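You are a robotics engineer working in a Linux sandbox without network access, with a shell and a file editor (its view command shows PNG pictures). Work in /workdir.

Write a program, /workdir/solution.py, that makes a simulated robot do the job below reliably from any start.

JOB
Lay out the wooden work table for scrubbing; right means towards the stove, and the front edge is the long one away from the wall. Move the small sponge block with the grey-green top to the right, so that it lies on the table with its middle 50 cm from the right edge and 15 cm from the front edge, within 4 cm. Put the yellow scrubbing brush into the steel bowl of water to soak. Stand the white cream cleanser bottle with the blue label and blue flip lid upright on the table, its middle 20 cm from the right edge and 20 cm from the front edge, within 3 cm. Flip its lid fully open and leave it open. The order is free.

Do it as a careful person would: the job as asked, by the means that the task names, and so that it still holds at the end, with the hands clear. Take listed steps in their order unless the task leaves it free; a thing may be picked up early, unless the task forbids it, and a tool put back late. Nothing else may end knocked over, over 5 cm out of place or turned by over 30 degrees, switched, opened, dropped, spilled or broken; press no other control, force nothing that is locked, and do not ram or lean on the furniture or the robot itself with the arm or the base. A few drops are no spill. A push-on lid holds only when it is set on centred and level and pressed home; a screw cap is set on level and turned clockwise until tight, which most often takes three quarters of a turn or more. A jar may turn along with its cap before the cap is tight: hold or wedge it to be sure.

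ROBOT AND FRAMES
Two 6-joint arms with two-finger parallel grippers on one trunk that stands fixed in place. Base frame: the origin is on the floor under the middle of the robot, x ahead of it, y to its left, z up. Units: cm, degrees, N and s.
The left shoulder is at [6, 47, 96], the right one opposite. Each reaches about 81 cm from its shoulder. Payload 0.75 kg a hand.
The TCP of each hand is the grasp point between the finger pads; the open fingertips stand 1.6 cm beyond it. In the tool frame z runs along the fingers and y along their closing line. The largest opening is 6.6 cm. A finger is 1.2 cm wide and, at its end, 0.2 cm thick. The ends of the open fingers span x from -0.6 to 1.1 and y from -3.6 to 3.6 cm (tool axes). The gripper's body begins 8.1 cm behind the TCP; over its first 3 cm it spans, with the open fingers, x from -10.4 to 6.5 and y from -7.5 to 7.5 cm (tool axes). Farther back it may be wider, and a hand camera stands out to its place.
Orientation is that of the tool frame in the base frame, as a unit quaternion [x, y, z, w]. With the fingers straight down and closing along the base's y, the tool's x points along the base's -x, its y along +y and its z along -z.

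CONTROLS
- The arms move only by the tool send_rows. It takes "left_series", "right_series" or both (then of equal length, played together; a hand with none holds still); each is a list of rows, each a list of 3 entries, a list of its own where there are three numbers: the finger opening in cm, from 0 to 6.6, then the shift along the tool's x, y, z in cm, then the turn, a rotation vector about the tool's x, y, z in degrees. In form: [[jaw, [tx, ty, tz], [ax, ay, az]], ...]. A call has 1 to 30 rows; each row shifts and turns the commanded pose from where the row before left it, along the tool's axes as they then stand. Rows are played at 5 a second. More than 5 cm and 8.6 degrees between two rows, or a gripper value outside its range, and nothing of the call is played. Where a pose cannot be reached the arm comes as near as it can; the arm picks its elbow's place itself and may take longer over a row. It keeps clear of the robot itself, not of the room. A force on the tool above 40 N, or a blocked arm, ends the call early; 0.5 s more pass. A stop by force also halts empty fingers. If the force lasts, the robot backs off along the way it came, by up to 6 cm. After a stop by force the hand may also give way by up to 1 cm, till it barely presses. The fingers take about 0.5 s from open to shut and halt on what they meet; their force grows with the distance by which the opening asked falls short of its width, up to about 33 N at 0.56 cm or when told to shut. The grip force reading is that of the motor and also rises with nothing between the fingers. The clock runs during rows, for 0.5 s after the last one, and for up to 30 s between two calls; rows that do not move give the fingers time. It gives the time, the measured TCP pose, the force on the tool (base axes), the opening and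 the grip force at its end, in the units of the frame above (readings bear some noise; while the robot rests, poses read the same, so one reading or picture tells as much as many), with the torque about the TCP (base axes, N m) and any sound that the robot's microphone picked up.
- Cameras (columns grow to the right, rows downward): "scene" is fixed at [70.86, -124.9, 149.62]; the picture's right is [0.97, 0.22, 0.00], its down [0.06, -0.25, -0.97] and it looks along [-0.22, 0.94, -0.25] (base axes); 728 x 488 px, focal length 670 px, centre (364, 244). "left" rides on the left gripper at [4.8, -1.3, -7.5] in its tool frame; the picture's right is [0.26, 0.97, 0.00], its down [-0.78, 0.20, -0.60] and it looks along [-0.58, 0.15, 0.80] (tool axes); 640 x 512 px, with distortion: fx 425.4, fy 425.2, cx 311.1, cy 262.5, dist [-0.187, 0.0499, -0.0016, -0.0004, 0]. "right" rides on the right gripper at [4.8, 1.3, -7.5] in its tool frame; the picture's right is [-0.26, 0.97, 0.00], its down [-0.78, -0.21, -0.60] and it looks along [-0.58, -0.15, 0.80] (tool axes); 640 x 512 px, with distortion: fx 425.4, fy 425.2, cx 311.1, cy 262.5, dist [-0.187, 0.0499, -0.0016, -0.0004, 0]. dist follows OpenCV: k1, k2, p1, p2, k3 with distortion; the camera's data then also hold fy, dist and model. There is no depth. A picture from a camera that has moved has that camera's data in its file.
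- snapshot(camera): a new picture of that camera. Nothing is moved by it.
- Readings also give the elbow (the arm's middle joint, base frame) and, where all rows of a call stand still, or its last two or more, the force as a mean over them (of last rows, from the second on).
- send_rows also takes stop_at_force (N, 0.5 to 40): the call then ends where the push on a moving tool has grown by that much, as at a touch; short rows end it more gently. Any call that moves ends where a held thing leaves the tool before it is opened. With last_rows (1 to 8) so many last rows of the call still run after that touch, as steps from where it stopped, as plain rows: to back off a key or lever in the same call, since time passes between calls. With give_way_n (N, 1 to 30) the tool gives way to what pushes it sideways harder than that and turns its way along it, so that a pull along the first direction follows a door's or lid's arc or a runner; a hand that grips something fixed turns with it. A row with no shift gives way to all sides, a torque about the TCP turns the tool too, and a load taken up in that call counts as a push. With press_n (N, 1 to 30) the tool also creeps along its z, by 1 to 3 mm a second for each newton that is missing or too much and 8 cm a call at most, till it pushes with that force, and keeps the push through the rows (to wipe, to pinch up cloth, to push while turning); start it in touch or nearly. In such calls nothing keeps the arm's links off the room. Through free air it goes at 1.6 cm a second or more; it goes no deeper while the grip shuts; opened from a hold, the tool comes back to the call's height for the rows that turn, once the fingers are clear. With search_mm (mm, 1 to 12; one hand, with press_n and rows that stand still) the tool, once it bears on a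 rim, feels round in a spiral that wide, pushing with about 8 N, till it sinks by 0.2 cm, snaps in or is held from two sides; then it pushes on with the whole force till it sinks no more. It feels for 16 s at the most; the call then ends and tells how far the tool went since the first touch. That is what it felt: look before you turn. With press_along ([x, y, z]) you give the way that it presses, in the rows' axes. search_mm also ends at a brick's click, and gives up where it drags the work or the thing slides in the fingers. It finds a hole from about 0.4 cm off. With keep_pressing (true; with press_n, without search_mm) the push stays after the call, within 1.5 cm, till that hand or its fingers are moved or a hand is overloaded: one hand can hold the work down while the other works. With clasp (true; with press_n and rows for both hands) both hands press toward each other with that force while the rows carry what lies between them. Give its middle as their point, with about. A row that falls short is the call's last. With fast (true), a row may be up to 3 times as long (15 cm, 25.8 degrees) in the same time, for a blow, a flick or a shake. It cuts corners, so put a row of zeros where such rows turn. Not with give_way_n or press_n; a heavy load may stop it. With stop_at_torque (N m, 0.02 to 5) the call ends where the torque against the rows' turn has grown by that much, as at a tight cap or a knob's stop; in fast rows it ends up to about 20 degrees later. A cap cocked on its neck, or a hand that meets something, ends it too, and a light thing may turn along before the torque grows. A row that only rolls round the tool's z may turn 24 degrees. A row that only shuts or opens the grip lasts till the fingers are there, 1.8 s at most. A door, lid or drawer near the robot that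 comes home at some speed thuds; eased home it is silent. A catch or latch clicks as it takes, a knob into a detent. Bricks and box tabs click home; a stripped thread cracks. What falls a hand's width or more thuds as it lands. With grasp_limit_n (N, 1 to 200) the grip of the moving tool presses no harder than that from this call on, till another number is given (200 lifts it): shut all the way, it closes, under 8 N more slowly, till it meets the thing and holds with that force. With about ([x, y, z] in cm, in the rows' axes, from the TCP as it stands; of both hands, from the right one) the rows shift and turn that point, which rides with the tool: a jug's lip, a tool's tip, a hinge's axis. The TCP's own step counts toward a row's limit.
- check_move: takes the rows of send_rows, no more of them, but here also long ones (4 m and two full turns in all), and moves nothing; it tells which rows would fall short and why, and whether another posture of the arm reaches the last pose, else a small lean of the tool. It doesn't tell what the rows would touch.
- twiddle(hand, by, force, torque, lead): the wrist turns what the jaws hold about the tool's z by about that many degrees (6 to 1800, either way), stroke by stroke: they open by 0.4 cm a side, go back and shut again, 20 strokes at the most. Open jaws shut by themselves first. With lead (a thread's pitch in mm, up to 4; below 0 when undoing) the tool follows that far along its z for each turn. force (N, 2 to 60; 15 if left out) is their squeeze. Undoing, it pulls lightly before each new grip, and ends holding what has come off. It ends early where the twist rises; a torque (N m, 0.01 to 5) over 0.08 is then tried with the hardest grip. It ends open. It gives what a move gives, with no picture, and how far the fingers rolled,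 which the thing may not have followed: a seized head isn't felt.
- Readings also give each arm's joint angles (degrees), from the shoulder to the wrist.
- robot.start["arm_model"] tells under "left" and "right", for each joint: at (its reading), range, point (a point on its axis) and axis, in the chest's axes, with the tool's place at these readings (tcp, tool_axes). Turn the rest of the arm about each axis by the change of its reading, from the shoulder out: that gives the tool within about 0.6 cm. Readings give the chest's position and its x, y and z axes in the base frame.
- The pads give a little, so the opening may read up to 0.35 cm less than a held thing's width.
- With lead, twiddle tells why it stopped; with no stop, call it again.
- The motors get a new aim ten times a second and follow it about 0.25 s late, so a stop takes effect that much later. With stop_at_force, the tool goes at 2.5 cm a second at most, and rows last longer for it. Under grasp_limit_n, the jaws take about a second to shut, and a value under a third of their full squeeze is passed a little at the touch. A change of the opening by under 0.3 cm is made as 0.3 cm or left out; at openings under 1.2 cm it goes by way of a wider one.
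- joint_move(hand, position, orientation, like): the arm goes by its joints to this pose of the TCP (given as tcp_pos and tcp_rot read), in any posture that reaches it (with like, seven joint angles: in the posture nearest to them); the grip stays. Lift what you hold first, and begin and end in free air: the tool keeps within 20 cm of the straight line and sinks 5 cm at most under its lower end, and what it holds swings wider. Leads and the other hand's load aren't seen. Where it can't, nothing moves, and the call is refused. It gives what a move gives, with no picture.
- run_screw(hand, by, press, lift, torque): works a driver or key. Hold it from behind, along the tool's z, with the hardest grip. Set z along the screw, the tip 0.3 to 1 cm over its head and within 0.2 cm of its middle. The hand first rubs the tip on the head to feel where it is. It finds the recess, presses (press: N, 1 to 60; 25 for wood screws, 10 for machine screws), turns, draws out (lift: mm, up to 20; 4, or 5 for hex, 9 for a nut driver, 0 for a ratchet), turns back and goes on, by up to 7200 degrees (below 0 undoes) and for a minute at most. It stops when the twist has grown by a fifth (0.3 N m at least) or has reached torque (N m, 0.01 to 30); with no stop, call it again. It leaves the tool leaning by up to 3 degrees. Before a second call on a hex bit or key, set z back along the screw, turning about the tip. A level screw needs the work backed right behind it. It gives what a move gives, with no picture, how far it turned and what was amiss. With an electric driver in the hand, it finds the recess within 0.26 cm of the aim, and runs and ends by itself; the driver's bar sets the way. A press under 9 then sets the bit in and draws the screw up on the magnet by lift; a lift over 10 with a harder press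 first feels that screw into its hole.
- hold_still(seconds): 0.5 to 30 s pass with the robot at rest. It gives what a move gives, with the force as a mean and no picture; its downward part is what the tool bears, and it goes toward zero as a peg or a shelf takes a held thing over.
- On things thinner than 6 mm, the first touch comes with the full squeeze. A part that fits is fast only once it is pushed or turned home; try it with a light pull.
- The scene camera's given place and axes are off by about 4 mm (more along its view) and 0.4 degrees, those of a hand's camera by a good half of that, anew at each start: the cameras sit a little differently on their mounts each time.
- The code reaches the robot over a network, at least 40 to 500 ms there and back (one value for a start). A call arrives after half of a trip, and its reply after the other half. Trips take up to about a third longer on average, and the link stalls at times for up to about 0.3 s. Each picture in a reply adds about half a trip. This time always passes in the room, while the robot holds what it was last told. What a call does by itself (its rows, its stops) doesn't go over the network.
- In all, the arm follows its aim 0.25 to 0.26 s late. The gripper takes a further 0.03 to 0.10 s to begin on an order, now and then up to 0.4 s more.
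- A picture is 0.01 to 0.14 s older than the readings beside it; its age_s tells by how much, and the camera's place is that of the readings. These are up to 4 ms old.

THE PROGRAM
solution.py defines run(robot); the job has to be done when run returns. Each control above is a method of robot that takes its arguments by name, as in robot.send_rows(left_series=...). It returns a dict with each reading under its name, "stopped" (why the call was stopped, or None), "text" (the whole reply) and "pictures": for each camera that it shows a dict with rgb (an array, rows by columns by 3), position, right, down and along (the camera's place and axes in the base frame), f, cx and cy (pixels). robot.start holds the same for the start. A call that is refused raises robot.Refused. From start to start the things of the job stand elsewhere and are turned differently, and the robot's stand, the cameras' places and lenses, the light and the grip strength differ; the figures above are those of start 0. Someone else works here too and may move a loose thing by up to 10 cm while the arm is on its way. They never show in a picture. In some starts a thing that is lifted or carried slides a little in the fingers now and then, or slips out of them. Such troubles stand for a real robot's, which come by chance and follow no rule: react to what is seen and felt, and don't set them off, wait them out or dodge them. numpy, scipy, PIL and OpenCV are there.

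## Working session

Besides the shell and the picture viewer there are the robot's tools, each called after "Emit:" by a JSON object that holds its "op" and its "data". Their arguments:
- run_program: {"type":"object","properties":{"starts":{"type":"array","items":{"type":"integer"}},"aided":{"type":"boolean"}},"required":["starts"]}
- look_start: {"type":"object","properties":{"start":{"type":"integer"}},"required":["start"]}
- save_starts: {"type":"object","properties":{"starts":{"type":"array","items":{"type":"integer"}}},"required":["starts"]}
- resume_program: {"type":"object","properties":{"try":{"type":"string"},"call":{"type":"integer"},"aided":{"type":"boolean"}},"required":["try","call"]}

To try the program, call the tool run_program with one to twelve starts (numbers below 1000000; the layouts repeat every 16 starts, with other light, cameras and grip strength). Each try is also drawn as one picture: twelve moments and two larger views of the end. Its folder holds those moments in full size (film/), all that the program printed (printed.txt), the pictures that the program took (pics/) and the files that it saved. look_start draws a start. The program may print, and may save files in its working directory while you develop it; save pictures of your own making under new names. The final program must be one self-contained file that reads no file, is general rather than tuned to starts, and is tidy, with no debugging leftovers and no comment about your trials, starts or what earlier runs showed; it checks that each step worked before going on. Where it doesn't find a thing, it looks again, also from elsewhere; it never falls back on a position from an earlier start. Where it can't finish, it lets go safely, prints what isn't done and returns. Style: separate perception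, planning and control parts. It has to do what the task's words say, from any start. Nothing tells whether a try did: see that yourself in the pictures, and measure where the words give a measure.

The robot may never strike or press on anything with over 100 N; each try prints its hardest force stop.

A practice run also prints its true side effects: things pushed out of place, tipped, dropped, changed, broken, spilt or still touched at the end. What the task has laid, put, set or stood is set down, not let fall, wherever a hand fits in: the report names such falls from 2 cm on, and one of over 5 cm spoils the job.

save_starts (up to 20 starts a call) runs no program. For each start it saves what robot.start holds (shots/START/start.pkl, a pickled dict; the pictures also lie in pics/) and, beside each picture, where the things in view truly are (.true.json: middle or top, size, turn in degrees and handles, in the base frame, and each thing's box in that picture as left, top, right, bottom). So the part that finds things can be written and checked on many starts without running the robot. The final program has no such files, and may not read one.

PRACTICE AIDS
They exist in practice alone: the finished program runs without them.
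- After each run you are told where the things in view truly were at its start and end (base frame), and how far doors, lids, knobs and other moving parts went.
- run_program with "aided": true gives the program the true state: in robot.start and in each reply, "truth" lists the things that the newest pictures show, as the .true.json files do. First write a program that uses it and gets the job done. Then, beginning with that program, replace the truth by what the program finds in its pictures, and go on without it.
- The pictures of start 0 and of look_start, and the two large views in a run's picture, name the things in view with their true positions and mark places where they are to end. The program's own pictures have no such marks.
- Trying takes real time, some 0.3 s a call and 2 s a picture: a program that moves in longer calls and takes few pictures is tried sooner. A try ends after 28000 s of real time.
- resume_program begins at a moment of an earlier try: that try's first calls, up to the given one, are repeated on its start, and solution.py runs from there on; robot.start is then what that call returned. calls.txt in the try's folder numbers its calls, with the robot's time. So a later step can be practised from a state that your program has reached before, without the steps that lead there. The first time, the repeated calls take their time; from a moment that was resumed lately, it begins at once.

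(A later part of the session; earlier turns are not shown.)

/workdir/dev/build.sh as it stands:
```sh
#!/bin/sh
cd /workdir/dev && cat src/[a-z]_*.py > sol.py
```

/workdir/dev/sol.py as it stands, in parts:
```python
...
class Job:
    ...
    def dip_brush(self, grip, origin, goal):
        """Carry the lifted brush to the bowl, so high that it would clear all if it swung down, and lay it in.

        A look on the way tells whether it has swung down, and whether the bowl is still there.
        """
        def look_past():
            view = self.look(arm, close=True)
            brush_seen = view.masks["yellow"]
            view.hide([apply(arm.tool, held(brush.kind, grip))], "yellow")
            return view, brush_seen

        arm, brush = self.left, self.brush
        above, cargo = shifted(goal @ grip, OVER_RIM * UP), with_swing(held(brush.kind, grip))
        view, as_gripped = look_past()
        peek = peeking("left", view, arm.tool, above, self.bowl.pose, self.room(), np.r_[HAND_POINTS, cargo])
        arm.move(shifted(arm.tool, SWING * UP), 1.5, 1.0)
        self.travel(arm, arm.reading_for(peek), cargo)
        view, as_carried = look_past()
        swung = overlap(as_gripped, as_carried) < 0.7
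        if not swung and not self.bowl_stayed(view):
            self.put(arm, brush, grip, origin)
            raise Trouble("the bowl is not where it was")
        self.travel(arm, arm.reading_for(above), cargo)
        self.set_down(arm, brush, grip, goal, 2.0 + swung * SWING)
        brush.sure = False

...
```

```bash
cd /workdir/runs; for d in 054_*; do echo $d; sed -n '/== dip_brush/,$p' $d/log.txt | grep -v "route\|_realign" | cut -c1-170 | head -14; done
```

```text
054_start112
[29] == dip_brush
[30] peeking [-16.8   6.5   7. ] 45 (0.2s)
[31]     left move [ 29.8  -6.1 106. ] err [-0.2 -0.1 -0.1] q [29. 56. 33. 72.] w 2.48
[35] same grip 0.66
[38]     left move [ 64.1  26.8 106.3] err [-0.1  0.1 -0.5] q [28. 58. 11. 57.] w 2.52
[47]     left rest [ 64.3  27.  103.2]  q [27. 67. 12. 47.] w 2.52
[47]     left lower [ 64.3  27.  103.2]  q [27. 67. 12. 47.] w 2.52
[48]     left open [ 64.2  27.  103.2]  q [27. 67. 12. 47.] w 6.61
[49]     left move [ 59.8  27.9 107.9] err [ 0.1 -0.1 -0.6] q [17. 72. 12. 52.] w 6.61
[49] == brush_soaks
[51] confirm bowl 0.83 [67.7 26.  88.8] h-1 t0 skew [-0.  -1.4 -2.7] true [68.0, 26.4, 95.0] 91.0 tilt 0
[51] brush_in True (0.0s)
[51] == brush_soaks True 
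[51] cpu 25.961106973
054_start114
[47] == dip_brush
[48] peeking [-16.2   7.9  12. ] 45 (0.1s)
[50]     left move [ 30.6  -7.  104.5] err [ 0.1 -0.  -0.2] q [33. 49.  4. 74.] w 2.3
[54] same grip 0.68
[56]     left move [ 55.5  23.4 107.2] err [-0.   0.1 -0.4] q [17. 70.  6. 62.] w 2.3
[66]     left rest [ 55.8  23.1 102.4]  q [17. 80.  8. 50.] w 2.24
[66]     left lower [ 55.8  23.1 102.4]  q [17. 80.  8. 50.] w 2.24
[67]     left open [ 55.8  23.2 102.4]  q [17. 80.  8. 50.] w 6.6
[68]     left move [ 52.4  24.5 107.7] err [-0.  -0.1 -0.6] q [10. 81.  7. 58.] w 6.6
[68] == brush_soaks
[70] confirm bowl 0.82 [58.8 21.9 89.8] h0 t0 skew [-5.1  2.4  0.5] true [58.9, 21.7, 95.0] -155.0 tilt 0
[70] brush_in True (0.0s)
[70] == brush_soaks True 
[70] cpu 39.92677629
054_start117
[50] == dip_brush
[51] peeking [0. 0. 2.] 0 (0.2s)
[52]     left move [ 30.4  -7.3 103.8] err [-0.1 -0.1 -0.9] q [33. 50.  4. 73.] w 2.32
[57] same grip 0.71
[57] == bowl_stayed
[57] find_near bowl 0.43 [52.8 23.8 90. ] h-0 t0  skew [-1.5  0.9 -1.5] true [53.1, 23.5, 95.0] 43.0 tilt 0
[57] == bowl_stayed True 
[63]     left move [ 49.1  23.4 102.5] err [0.3 0.  0.5] q [10. 90. 25. 57.] w 2.1
[67]     left rest [ 50.   23.4 100.9]  q [11. 92. 30. 53.] w 1.71
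[67]     left lower [ 50.   23.4 100.9]  q [11. 92. 30. 53.] w 1.71
[68]     left open [ 49.8  23.5 100.8]  q [11. 92. 29. 54.] w 6.61
[69]     left move [ 45.9  23.4 106.2] err [-0.1 -0.1 -0.5] q [ 4. 91. 28. 64.] w 6.61
[69] == brush_soaks
[71] confirm bowl 0.79 [52.5 23.4 89.6] h1 t0 skew [-1.3  0.2 -0.6] true [53.1, 23.6, 95.0] 44.0 tilt 0
054_start118
[28] == dip_brush
[29] peeking [-16.7   6.8   2. ] 30 (0.1s)
[30]     left move [ 33.   -6.  105.4] err [-0.1  0.2 -0.2] q [ 20.  77. -28.  41.] w 2.24
[34] same grip 0.42
[38]     left move [ 66.1  21.8 107.7] err [-0.1 -0.1 -0.6] q [33. 49.  2. 53.] w 2.13
[46]     left rest [ 65.9  22.2 103. ]  q [32. 61.  3. 43.] w 2.03
[46]     left lower [ 65.9  22.2 103. ]  q [32. 61.  3. 43.] w 2.03
[47]     left open [ 65.8  22.2 102.9]  q [32. 61.  3. 44.] w 6.61
[48]     left move [ 61.   24.3 107.1] err [-0.1  0.1 -0.6] q [20. 71.  3. 46.] w 6.58
[48] == brush_soaks
[50] confirm bowl 0.80 [69.5 20.5 90.6] h2 t0 skew [ 1.8 -0.6 -1.3] true [70.0, 20.9, 95.0] -65.0 tilt 0
[50] brush_in True (0.0s)
[50] == brush_soaks True 
[50] cpu 24.712028599
054_start121
[47] == dip_brush
[48] peeking [-17.2   5.4  12. ] 30 (0.1s)
[50]     left move [ 30.5  -7.7 104.9] err [ 0.  -0.1 -0.3] q [33. 48.  1. 72.] w 2.42
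[54] same grip 0.6
[57]     left move [ 58.8  29.2 107.8] err [-0.1  0.2 -0.4] q [21. 63. -1. 68.] w 2.42
[66]     left rest [ 58.6  29.1 103. ]  q [20. 74. -2. 57.] w 2.38
[66]     left lower [ 58.6  29.1 103. ]  q [20. 74. -2. 57.] w 2.38
[67]     left open [ 58.6  29.1 103. ]  q [20. 74. -2. 57.] w 6.59
[68]     left move [ 55.4  30.5 108.3] err [ 0.1 -0.  -0.7] q [13. 73. -2. 65.] w 6.59
[68] == brush_soaks
[70] confirm bowl 0.90 [62.3 27.7 90.4] h-3 t0 skew [-1.2  1.9 -0. ] true [62.2, 27.7, 95.0] 3.0 tilt 0
[70] brush_in True (0.0s)
[70] == brush_soaks True 
[70] cpu 36.399044753
054_start126
[32] == dip_brush
[33] peeking [0. 0. 2.] 0 (0.2s)
[34]     left move [ 31.6  -1.8 105.9] err [-0.1  0.1 -0.2] q [24. 62. 18. 73.] w 2.37
[38] same grip 0.72
[38] == bowl_stayed
[38] find_near bowl 0.43 [54.  20.9 90.3] h-1 t0  skew [ 2.7 -1.3 -3.7] true [53.2, 21.6, 95.0] 149.0 tilt 0
[38] == bowl_stayed True 
[41]     left move [ 49.2  21.7 103. ] err [-0.1  0.1 -0.1] q [13. 83. 18. 63.] w 2.4
[44]     left rest [ 49.9  21.8 102.9]  q [13. 84. 20. 60.] w 2.4
[44]     left lower [ 49.9  21.8 102.9]  q [13. 84. 20. 60.] w 2.4
[45]     left open [ 49.8  21.7 102.9]  q [13. 84. 20. 60.] w 6.59
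[46]     left move [ 46.1  21.8 108.2] err [ 0.  -0.  -0.6] q [ 7. 82. 19. 69.] w 6.59
[46] == brush_soaks
[48] confirm bowl 0.84 [53.  21.4 90.7] h-2 t0 skew [ 3.4  0.1 -0.5] true [53.2, 21.6, 95.0] 148.0 tilt 0
```

```bash
cd /workdir/dev; sed -i 's/overlap(as_gripped, as_carried) < 0.7/overlap(as_gripped, as_carried) < 0.8/' src/e_job.py; grep -n "as_carried) <" src/e_job.py; ./build.sh; awk 'length>120' sol.py; python -m pyflakes sol.py 2>&1 | head; cp sol.py ../solution.py; cp sol.py old/sol_055.py; grep -n "open(\|truth\|log.txt\|imwrite" ../solution.py | head; wc ../solution.py
```

```text
257:        swung = overlap(as_gripped, as_carried) < 0.8
python3.13: No module named pyflakes
982:    def open(self):
1161:        arm.open()
1177:                arm.open()
1307:        arm.open()
1316:        self.right.open()
1366:            if self.lid_is_open():
1369:            if self.lid_is_open():
1385:            self.lid_is_open()
1390:    def lid_is_open(self):
 1460  8454 70486 ../solution.py
```

Emit:
{"op": "run_program", "data": {"starts": [1024,1025,1026,1027,1028,1029,1030,1031,1032,1033,1034,1035], "aided": false}}

```text
start 1024: the program ran to its end; ended at 301 s after 137 calls; force stops 0; side effects: none; picture: runs/055_start1024/film.png
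truly, at the start (base frame, cm): white scrub sponge middle [41.0, 48.5, 91.4]; work table top [61.0, 23.5, 90.0], turned -90.0 degrees; scrubbing brush middle [33.3, -7.9, 94.2], turned -24.0 degrees; steel mixing bowl middle [68.0, 26.4, 95.0], turned 91.0 degrees; cream cleanser middle [53.6, -1.7, 100.3], turned -90.0 degrees; cream cleanser flip lid middle [53.6, -1.7, 111.0], turned to -0.0 degrees (shut 0.0, open 150.0)
truly, at the end (base frame, cm): white scrub sponge middle [38.4, 12.3, 91.4]; work table top [61.0, 23.5, 90.0], turned -90.0 degrees; scrubbing brush middle [68.3, 26.3, 97.6], turned -23.0 degrees; steel mixing bowl middle [68.0, 26.4, 95.0], turned 92.0 degrees; cream cleanser middle [45.9, -18.5, 100.3], turned -49.0 degrees; cream cleanser flip lid middle [48.9, -15.9, 111.4], turned to 150.0 degrees (shut 0.0, open 150.0)
truly, parts that move: cream cleanser flip lid turns from 0 (shut) to 150 (open) degrees: -0 at the start, -0 to 150 on the way, 150 at the end; cooktop spray trigger turns from 0 (shut) to 24 (open) degrees: -0 at the start, -0 to -0 on the way, -0 at the end; right table drawer slides from 0 (shut) to 360 (open) mm: 0 at the start, 0 to 0 on the way, 0 at the end
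The table is laid out.

start 1025: the program ran to its end; ended at 413 s after 182 calls; force stops 0; side effects: none; picture: runs/055_start1025/film.png
truly, at the start (base frame, cm): white scrub sponge middle [41.0, 48.5, 91.4]; work table top [61.0, 23.5, 90.0], turned -90.0 degrees; scrubbing brush middle [32.4, -22.7, 94.2], turned 17.0 degrees; steel mixing bowl middle [59.8, 29.4, 95.0], turned 11.0 degrees; cream cleanser middle [50.1, 0.7, 100.3], turned -90.0 degrees; cream cleanser flip lid middle [50.1, 0.7, 111.0], turned to -0.0 degrees (shut 0.0, open 150.0)
truly, at the end (base frame, cm): white scrub sponge middle [37.8, 12.0, 91.4]; work table top [61.0, 23.5, 90.0], turned -90.0 degrees; scrubbing brush middle [59.7, 29.2, 97.6], turned 166.0 degrees; steel mixing bowl middle [59.8, 29.4, 95.0], turned 11.0 degrees; cream cleanser middle [44.0, -17.1, 100.3], turned -29.0 degrees; cream cleanser flip lid middle [46.0, -13.6, 111.4], turned to 150.0 degrees (shut 0.0, open 150.0)
truly, parts that move: cream cleanser flip lid turns from 0 (shut) to 150 (open) degrees: -0 at the start, -0 to 150 on the way, 150 at the end; right table drawer slides from 0 (shut) to 360 (open) mm: 0 at the start, 0 to 0 on the way, 0 at the end
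The table is laid out.

start 1026: the program ran to its end; ended at 319 s after 150 calls; force stops 0; side effects: none; picture: runs/055_start1026/film.png
truly, at the start (base frame, cm): white scrub sponge middle [41.0, 48.5, 91.4]; scrubbing brush middle [30.7, -13.0, 94.2], turned 72.0 degrees; steel mixing bowl middle [58.9, 21.7, 95.0], turned -155.0 degrees; cream cleanser middle [47.3, 0.1, 100.3], turned -90.0 degrees; cream cleanser flip lid middle [47.3, 0.1, 111.0], turned to -0.0 degrees (shut 0.0, open 150.0)
truly, at the end (base frame, cm): white scrub sponge middle [38.8, 12.9, 91.4]; scrubbing brush middle [59.6, 21.8, 95.2], turned -28.0 degrees; steel mixing bowl middle [58.9, 21.7, 95.0], turned -155.0 degrees; cream cleanser middle [44.5, -19.0, 100.3], turned -57.0 degrees; cream cleanser flip lid middle [47.8, -16.8, 111.4], turned to 150.0 degrees (shut 0.0, open 150.0)
truly, parts that move: cream cleanser flip lid turns from 0 (shut) to 150 (open) degrees: -0 at the start, -0 to 150 on the way, 150 at the end; cooktop spray trigger turns from 0 (shut) to 24 (open) degrees: -0 at the start, -0 to -0 on the way, -0 at the end; right table drawer slides from 0 (shut) to 360 (open) mm: 0 at the start, 0 to 0 on the way, 0 at the end; left table drawer slides from 0 (shut) to 360 (open) mm: 0 at the start, 0 to 0 on the way, 0 at the end; kitchen cleaner spray bottle trigger turns from 0 (shut) to 20 (open) degrees: -0 at the start, -0 to -0 on the way, -0 at the end
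The table is laid out.

start 1027: the program ran to its end; ended at 336 s after 159 calls; force stops 0; side effects: none; picture: runs/055_start1027/film.png
truly, at the start (base frame, cm): white scrub sponge middle [46.0, 43.5, 91.4]; work table top [66.0, 18.5, 90.0], turned -90.0 degrees; scrubbing brush middle [49.1, -20.4, 94.2], turned -113.0 degrees; steel mixing bowl middle [69.8, 19.8, 95.0], turned 66.0 degrees; cream cleanser middle [51.4, -5.6, 100.3], turned -90.0 degrees; cream cleanser flip lid middle [51.4, -5.6, 111.0], turned to -0.0 degrees (shut 0.0, open 150.0)
truly, at the end (base frame, cm): white scrub sponge middle [43.6, 7.8, 91.4]; work table top [66.0, 18.5, 90.0], turned -90.0 degrees; scrubbing brush middle [69.7, 20.0, 97.6], turned -13.0 degrees; steel mixing bowl middle [69.8, 19.8, 95.0], turned 66.0 degrees; cream cleanser middle [48.8, -23.4, 100.3], turned -71.0 degrees; cream cleanser flip lid middle [52.5, -22.1, 111.4], turned to 150.0 degrees (shut 0.0, open 150.0)
truly, parts that move: cream cleanser flip lid turns from 0 (shut) to 150 (open) degrees: -0 at the start, -0 to 150 on the way, 150 at the end; cooktop spray trigger turns from 0 (shut) to 24 (open) degrees: -0 at the start, -0 to -0 on the way, -0 at the end
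The table is laid out.

start 1028: the program ran to its end; ended at 356 s after 169 calls; force stops 0; side effects: none; picture: runs/055_start1028/film.png
truly, at the start (base frame, cm): white scrub sponge middle [46.0, 43.5, 91.4]; scrubbing brush middle [39.9, -13.5, 94.2], turned 41.0 degrees; steel mixing bowl middle [66.5, 24.4, 95.0], turned 63.0 degrees; cream cleanser middle [51.9, -6.7, 100.3], turned -90.0 degrees; cream cleanser flip lid middle [51.9, -6.7, 111.0], turned to -0.0 degrees (shut 0.0, open 150.0)
truly, at the end (base frame, cm): white scrub sponge middle [44.0, 7.5, 91.4]; work table top [66.0, 18.5, 90.0], turned -90.0 degrees; scrubbing brush middle [66.7, 24.4, 97.6], turned -12.0 degrees; steel mixing bowl middle [66.5, 24.4, 95.0], turned 63.0 degrees; cream cleanser middle [49.0, -23.3, 100.3], turned -69.0 degrees; cream cleanser flip lid middle [52.7, -21.9, 111.4], turned to 150.0 degrees (shut 0.0, open 150.0)
truly, parts that move: cream cleanser flip lid turns from 0 (shut) to 150 (open) degrees: -0 at the start, -0 to 150 on the way, 150 at the end; right table drawer slides from 0 (shut) to 360 (open) mm: 0 at the start, 0 to 0 on the way, 0 at the end; cooktop spray trigger turns from 0 (shut) to 24 (open) degrees: -0 at the start, -0 to -0 on the way, -0 at the end
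The table is laid out.

start 1029: the program ran to its end; ended at 412 s after 164 calls; force stops 0; side effects: none; picture: runs/055_start1029/film.png
truly, at the start (base frame, cm): white scrub sponge middle [41.0, 48.5, 91.4]; scrubbing brush middle [47.1, -23.8, 94.2], turned 141.0 degrees; steel mixing bowl middle [53.1, 23.5, 95.0], turned 43.0 degrees; cream cleanser middle [49.7, -1.6, 100.3], turned -90.0 degrees; cream cleanser flip lid middle [49.7, -1.6, 111.0], turned to -0.0 degrees (shut 0.0, open 150.0); left table drawer middle [48.2, 50.5, 76.7], slid to 0.0 (shut 0.0, open 36.0)
truly, at the end (base frame, cm): white scrub sponge middle [38.7, 13.1, 91.4]; scrubbing brush middle [53.2, 23.7, 97.7], turned 157.0 degrees; steel mixing bowl middle [53.1, 23.5, 95.0], turned 43.0 degrees; cream cleanser middle [43.7, -18.3, 100.3], turned -53.0 degrees; left table drawer middle [48.2, 50.5, 76.7], slid to 0.0 (shut 0.0, open 36.0)
truly, parts that move: cream cleanser flip lid turns from 0 (shut) to 150 (open) degrees: -0 at the start, -0 to 150 on the way, 150 at the end; left table drawer slides from 0 (shut) to 360 (open) mm: 0 at the start, 0 to 0 on the way, 0 at the end; cooktop spray trigger turns from 0 (shut) to 24 (open) degrees: -0 at the start, -0 to -0 on the way, -0 at the end; right table drawer slides from 0 (shut) to 360 (open) mm: 0 at the start, 0 to 0 on the way, 0 at the end; kitchen cleaner spray bottle trigger turns from 0 (shut) to 20 (open) degrees: -0 at the start, -0 to -0 on the way, -0 at the end
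brush: the brush has moved
The table is laid out.

start 1030: the program ran to its end; ended at 280 s after 132 calls; force stops 0; side effects: none; picture: runs/055_start1030/film.png
truly, at the start (base frame, cm): white scrub sponge middle [46.0, 48.5, 91.4]; scrubbing brush middle [33.4, -10.9, 94.2], turned -79.0 degrees; steel mixing bowl middle [70.0, 20.9, 95.0], turned -65.0 degrees; cream cleanser middle [51.8, 2.0, 100.3], turned -90.0 degrees; cream cleanser flip lid middle [51.8, 2.0, 111.0], turned to -0.0 degrees (shut 0.0, open 150.0)
truly, at the end (base frame, cm): white scrub sponge middle [43.8, 11.8, 91.4]; work table top [66.0, 23.5, 90.0], turned -90.0 degrees; scrubbing brush middle [69.8, 20.7, 97.6], turned -22.0 degrees; steel mixing bowl middle [70.0, 20.9, 95.0], turned -65.0 degrees; cream cleanser middle [49.5, -18.3, 100.3], turned -59.0 degrees; cream cleanser flip lid middle [52.9, -16.2, 111.4], turned to 150.0 degrees (shut 0.0, open 150.0)
truly, parts that move: cream cleanser flip lid turns from 0 (shut) to 150 (open) degrees: -0 at the start, -0 to 150 on the way, 150 at the end; right table drawer slides from 0 (shut) to 360 (open) mm: 0 at the start, 0 to 0 on the way, 0 at the end; kitchen cleaner spray bottle trigger turns from 0 (shut) to 20 (open) degrees: -0 at the start, -0 to -0 on the way, -0 at the end; cooktop spray trigger turns from 0 (shut) to 24 (open) degrees: -0 at the start, -0 to -0 on the way, -0 at the end
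The table is laid out.

start 1031: the program ran to its end; ended at 346 s after 177 calls; force stops 0; side effects: none; picture: runs/055_start1031/film.png
truly, at the start (base frame, cm): white scrub sponge middle [41.0, 48.5, 91.4]; scrubbing brush middle [38.7, -21.9, 94.2], turned -155.0 degrees; steel mixing bowl middle [57.4, 30.5, 95.0], turned -78.0 degrees; cream cleanser middle [51.5, -0.9, 100.3], turned -90.0 degrees; cream cleanser flip lid middle [51.5, -0.9, 111.0], turned to -0.0 degrees (shut 0.0, open 150.0)
truly, at the end (base frame, cm): white scrub sponge middle [39.2, 11.0, 91.4]; scrubbing brush middle [57.7, 30.4, 97.6], turned 2.0 degrees; steel mixing bowl middle [57.4, 30.5, 95.0], turned -78.0 degrees; cream cleanser middle [43.7, -19.2, 100.3], turned -55.0 degrees; cream cleanser flip lid middle [47.0, -16.9, 111.4], turned to 150.0 degrees (shut 0.0, open 150.0)
truly, parts that move: cream cleanser flip lid turns from 0 (shut) to 150 (open) degrees: -0 at the start, -0 to 150 on the way, 150 at the end; cooktop spray trigger turns from 0 (shut) to 24 (open) degrees: -0 at the start, -0 to -0 on the way, -0 at the end; right table drawer slides from 0 (shut) to 360 (open) mm: 0 at the start, 0 to 0 on the way, 0 at the end; kitchen cleaner spray bottle trigger turns from 0 (shut) to 20 (open) degrees: -0 at the start, -0 to -0 on the way, -0 at the end; left table drawer slides from 0 (shut) to 360 (open) mm: 0 at the start, 0 to 0 on the way, 0 at the end
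The table is laid out.

start 1032: the program ran to its end; ended at 328 s after 158 calls; force stops 0; side effects: none; picture: runs/055_start1032/film.png
truly, at the start (base frame, cm): white scrub sponge middle [41.0, 48.5, 91.4]; scrubbing brush middle [37.2, -15.1, 94.2], turned -116.0 degrees; steel mixing bowl middle [56.6, 19.8, 95.0], turned 67.0 degrees; cream cleanser middle [48.6, -0.2, 100.3], turned -90.0 degrees; cream cleanser flip lid middle [48.6, -0.2, 111.0], turned to -0.0 degrees (shut 0.0, open 150.0)
truly, at the end (base frame, cm): white scrub sponge middle [40.1, 12.2, 91.4]; scrubbing brush middle [56.4, 19.9, 97.6], turned -21.0 degrees; steel mixing bowl middle [56.5, 19.8, 95.0], turned 67.0 degrees; cream cleanser middle [42.7, -17.1, 100.3], turned -53.0 degrees; cream cleanser flip lid middle [45.9, -14.7, 111.4], turned to 150.0 degrees (shut 0.0, open 150.0)
truly, parts that move: cream cleanser flip lid turns from 0 (shut) to 150 (open) degrees: -0 at the start, -0 to 150 on the way, 150 at the end; cooktop spray trigger turns from 0 (shut) to 24 (open) degrees: -0 at the start, -0 to -0 on the way, -0 at the end; right table drawer slides from 0 (shut) to 360 (open) mm: 0 at the start, 0 to 0 on the way, 0 at the end
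The table is laid out.

start 1033: the program ran to its end; ended at 448 s after 204 calls; force stops 0; side effects: none; picture: runs/055_start1033/film.png
truly, at the start (base frame, cm): white scrub sponge middle [41.0, 48.5, 91.4]; scrubbing brush middle [31.1, -24.3, 94.2], turned 5.0 degrees; steel mixing bowl middle [62.2, 27.7, 95.0], turned 3.0 degrees; cream cleanser middle [46.8, -1.4, 100.3], turned -90.0 degrees; cream cleanser flip lid middle [46.8, -1.4, 111.0], turned to -0.0 degrees (shut 0.0, open 150.0); left table drawer middle [48.2, 50.5, 76.7], slid to 0.0 (shut 0.0, open 36.0)
truly, at the end (base frame, cm): white scrub sponge middle [40.3, 12.0, 91.4]; scrubbing brush middle [62.5, 27.7, 97.6], turned -20.0 degrees; steel mixing bowl middle [62.2, 27.7, 95.0], turned 3.0 degrees; cream cleanser middle [45.1, -18.1, 100.3], turned -66.0 degrees; cream cleanser flip lid middle [48.7, -16.4, 111.4], turned to 150.0 degrees (shut 0.0, open 150.0); left table drawer middle [48.2, 50.5, 76.7], slid to 0.0 (shut 0.0, open 36.0)
truly, parts that move: cream cleanser flip lid turns from 0 (shut) to 150 (open) degrees: -0 at the start, -0 to 150 on the way, 150 at the end; left table drawer slides from 0 (shut) to 360 (open) mm: 0 at the start, 0 to 0 on the way, 0 at the end; cooktop spray trigger turns from 0 (shut) to 24 (open) degrees: -0 at the start, -0 to -0 on the way, -0 at the end; right table drawer slides from 0 (shut) to 360 (open) mm: 0 at the start, 0 to 0 on the way, 0 at the end; kitchen cleaner spray bottle trigger turns from 0 (shut) to 20 (open) degrees: -0 at the start, -0 to -0 on the way, -0 at the end
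brush: the brush has moved
The table is laid out.

start 1034: the program ran to its end; ended at 396 s after 165 calls; force stops 0; side effects: none; picture: runs/055_start1034/film.png
truly, at the start (base frame, cm): white scrub sponge middle [46.0, 43.5, 91.4]; scrubbing brush middle [34.6, -14.1, 94.2], turned -120.0 degrees; steel mixing bowl middle [68.4, 19.0, 95.0], turned -111.0 degrees; cream cleanser middle [56.0, -3.9, 100.3], turned -90.0 degrees; cream cleanser flip lid middle [56.0, -3.9, 111.0], turned to -0.0 degrees (shut 0.0, open 150.0)
truly, at the end (base frame, cm): white scrub sponge middle [44.6, 7.5, 91.4]; scrubbing brush middle [68.1, 18.8, 97.7], turned -35.0 degrees; steel mixing bowl middle [68.4, 19.0, 95.0], turned -111.0 degrees; cream cleanser middle [50.0, -24.2, 100.3], turned -54.0 degrees; cream cleanser flip lid middle [53.2, -21.9, 111.4], turned to 150.0 degrees (shut 0.0, open 150.0)
truly, parts that move: cream cleanser flip lid turns from 0 (shut) to 150 (open) degrees: -0 at the start, -0 to 150 on the way, 150 at the end; right table drawer slides from 0 (shut) to 360 (open) mm: 0 at the start, 0 to 0 on the way, 0 at the end; kitchen cleaner spray bottle trigger turns from 0 (shut) to 20 (open) degrees: -0 at the start, -0 to -0 on the way, -0 at the end; cooktop spray trigger turns from 0 (shut) to 24 (open) degrees: -0 at the start, -0 to -0 on the way, -0 at the end
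The table is laid out.

start 1035: the program ran to its end; ended at 384 s after 162 calls; force stops 0; side effects: none; picture: runs/055_start1035/film.png
truly, at the start (base frame, cm): white scrub sponge middle [41.0, 48.5, 91.4]; work table top [61.0, 23.5, 90.0], turned -90.0 degrees; scrubbing brush middle [33.6, -3.6, 94.2], turned -169.0 degrees; steel mixing bowl middle [52.0, 19.4, 95.0], turned -69.0 degrees; cream cleanser middle [49.1, -0.2, 100.3], turned -90.0 degrees; cream cleanser flip lid middle [49.1, -0.2, 111.0], turned to -0.0 degrees (shut 0.0, open 150.0)
truly, at the end (base frame, cm): white scrub sponge middle [37.6, 11.5, 91.4]; work table top [61.0, 23.5, 90.0], turned -90.0 degrees; scrubbing brush middle [52.6, 19.0, 97.6], turned -34.0 degrees; steel mixing bowl middle [52.3, 19.2, 95.0], turned -69.0 degrees; cream cleanser middle [45.1, -18.6, 100.3], turned -57.0 degrees; cream cleanser flip lid middle [48.4, -16.5, 111.4], turned to 150.0 degrees (shut 0.0, open 150.0)
truly, parts that move: cream cleanser flip lid turns from 0 (shut) to 150 (open) degrees: -0 at the start, -0 to 150 on the way, 150 at the end; cooktop spray trigger turns from 0 (shut) to 24 (open) degrees: -0 at the start, -0 to -0 on the way, -0 at the end; right table drawer slides from 0 (shut) to 360 (open) mm: 0 at the start, 0 to 0 on the way, 0 at the end; kitchen cleaner spray bottle trigger turns from 0 (shut) to 20 (open) degrees: -0 at the start, -0 to -0 on the way, -0 at the end
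brush: the brush is not where it was
The table is laid out.
```

```bash
cd /workdir; python - <<'EOF'
import numpy as np
rows={1024:((41,48.5),(38.4,12.3),(45.9,-18.5)),1025:((41,48.5),(37.8,12.0),(44.0,-17.1)),1026:((41,48.5),(38.8,12.9),(44.5,-19.0)),
1027:((46,43.5),(43.6,7.8),(48.8,-23.4)),1028:((46,43.5),(44.0,7.5),(49.0,-23.3)),1029:((41,48.5),(38.7,13.1),(43.7,-18.3)),
1030:((46,48.5),(43.8,11.8),(49.5,-18.3)),1031:((41,48.5),(39.2,11.0),(43.7,-19.2)),1032:((41,48.5),(40.1,12.2),(42.7,-17.1)),
1033:((41,48.5),(40.3,12.0),(45.1,-18.1)),1034:((46,43.5),(44.6,7.5),(50.0,-24.2)),1035:((41,48.5),(37.6,11.5),(45.1,-18.6))}
for k,(s0,s,b) in rows.items():
    s0=np.array(s0); print(k, np.linalg.norm(s-(s0+[-2,-36])).round(1), np.linalg.norm(b-(s0+[3,-66])).round(1))
EOF
cmp solution.py dev/old/sol_055.py && echo same; ls runs/055_start1024
```

```text
1024 0.6 2.1
1025 1.3 0.4
1026 0.4 1.6
1027 0.5 0.9
1028 0.0 0.8
1029 0.7 0.9
1030 0.7 0.9
1031 1.5 1.7
1032 1.1 1.4
1033 1.4 1.3
1034 0.6 2.0
1035 1.7 1.6
same
calls.txt
film
film.png
pics
printed.txt
solution.py
```

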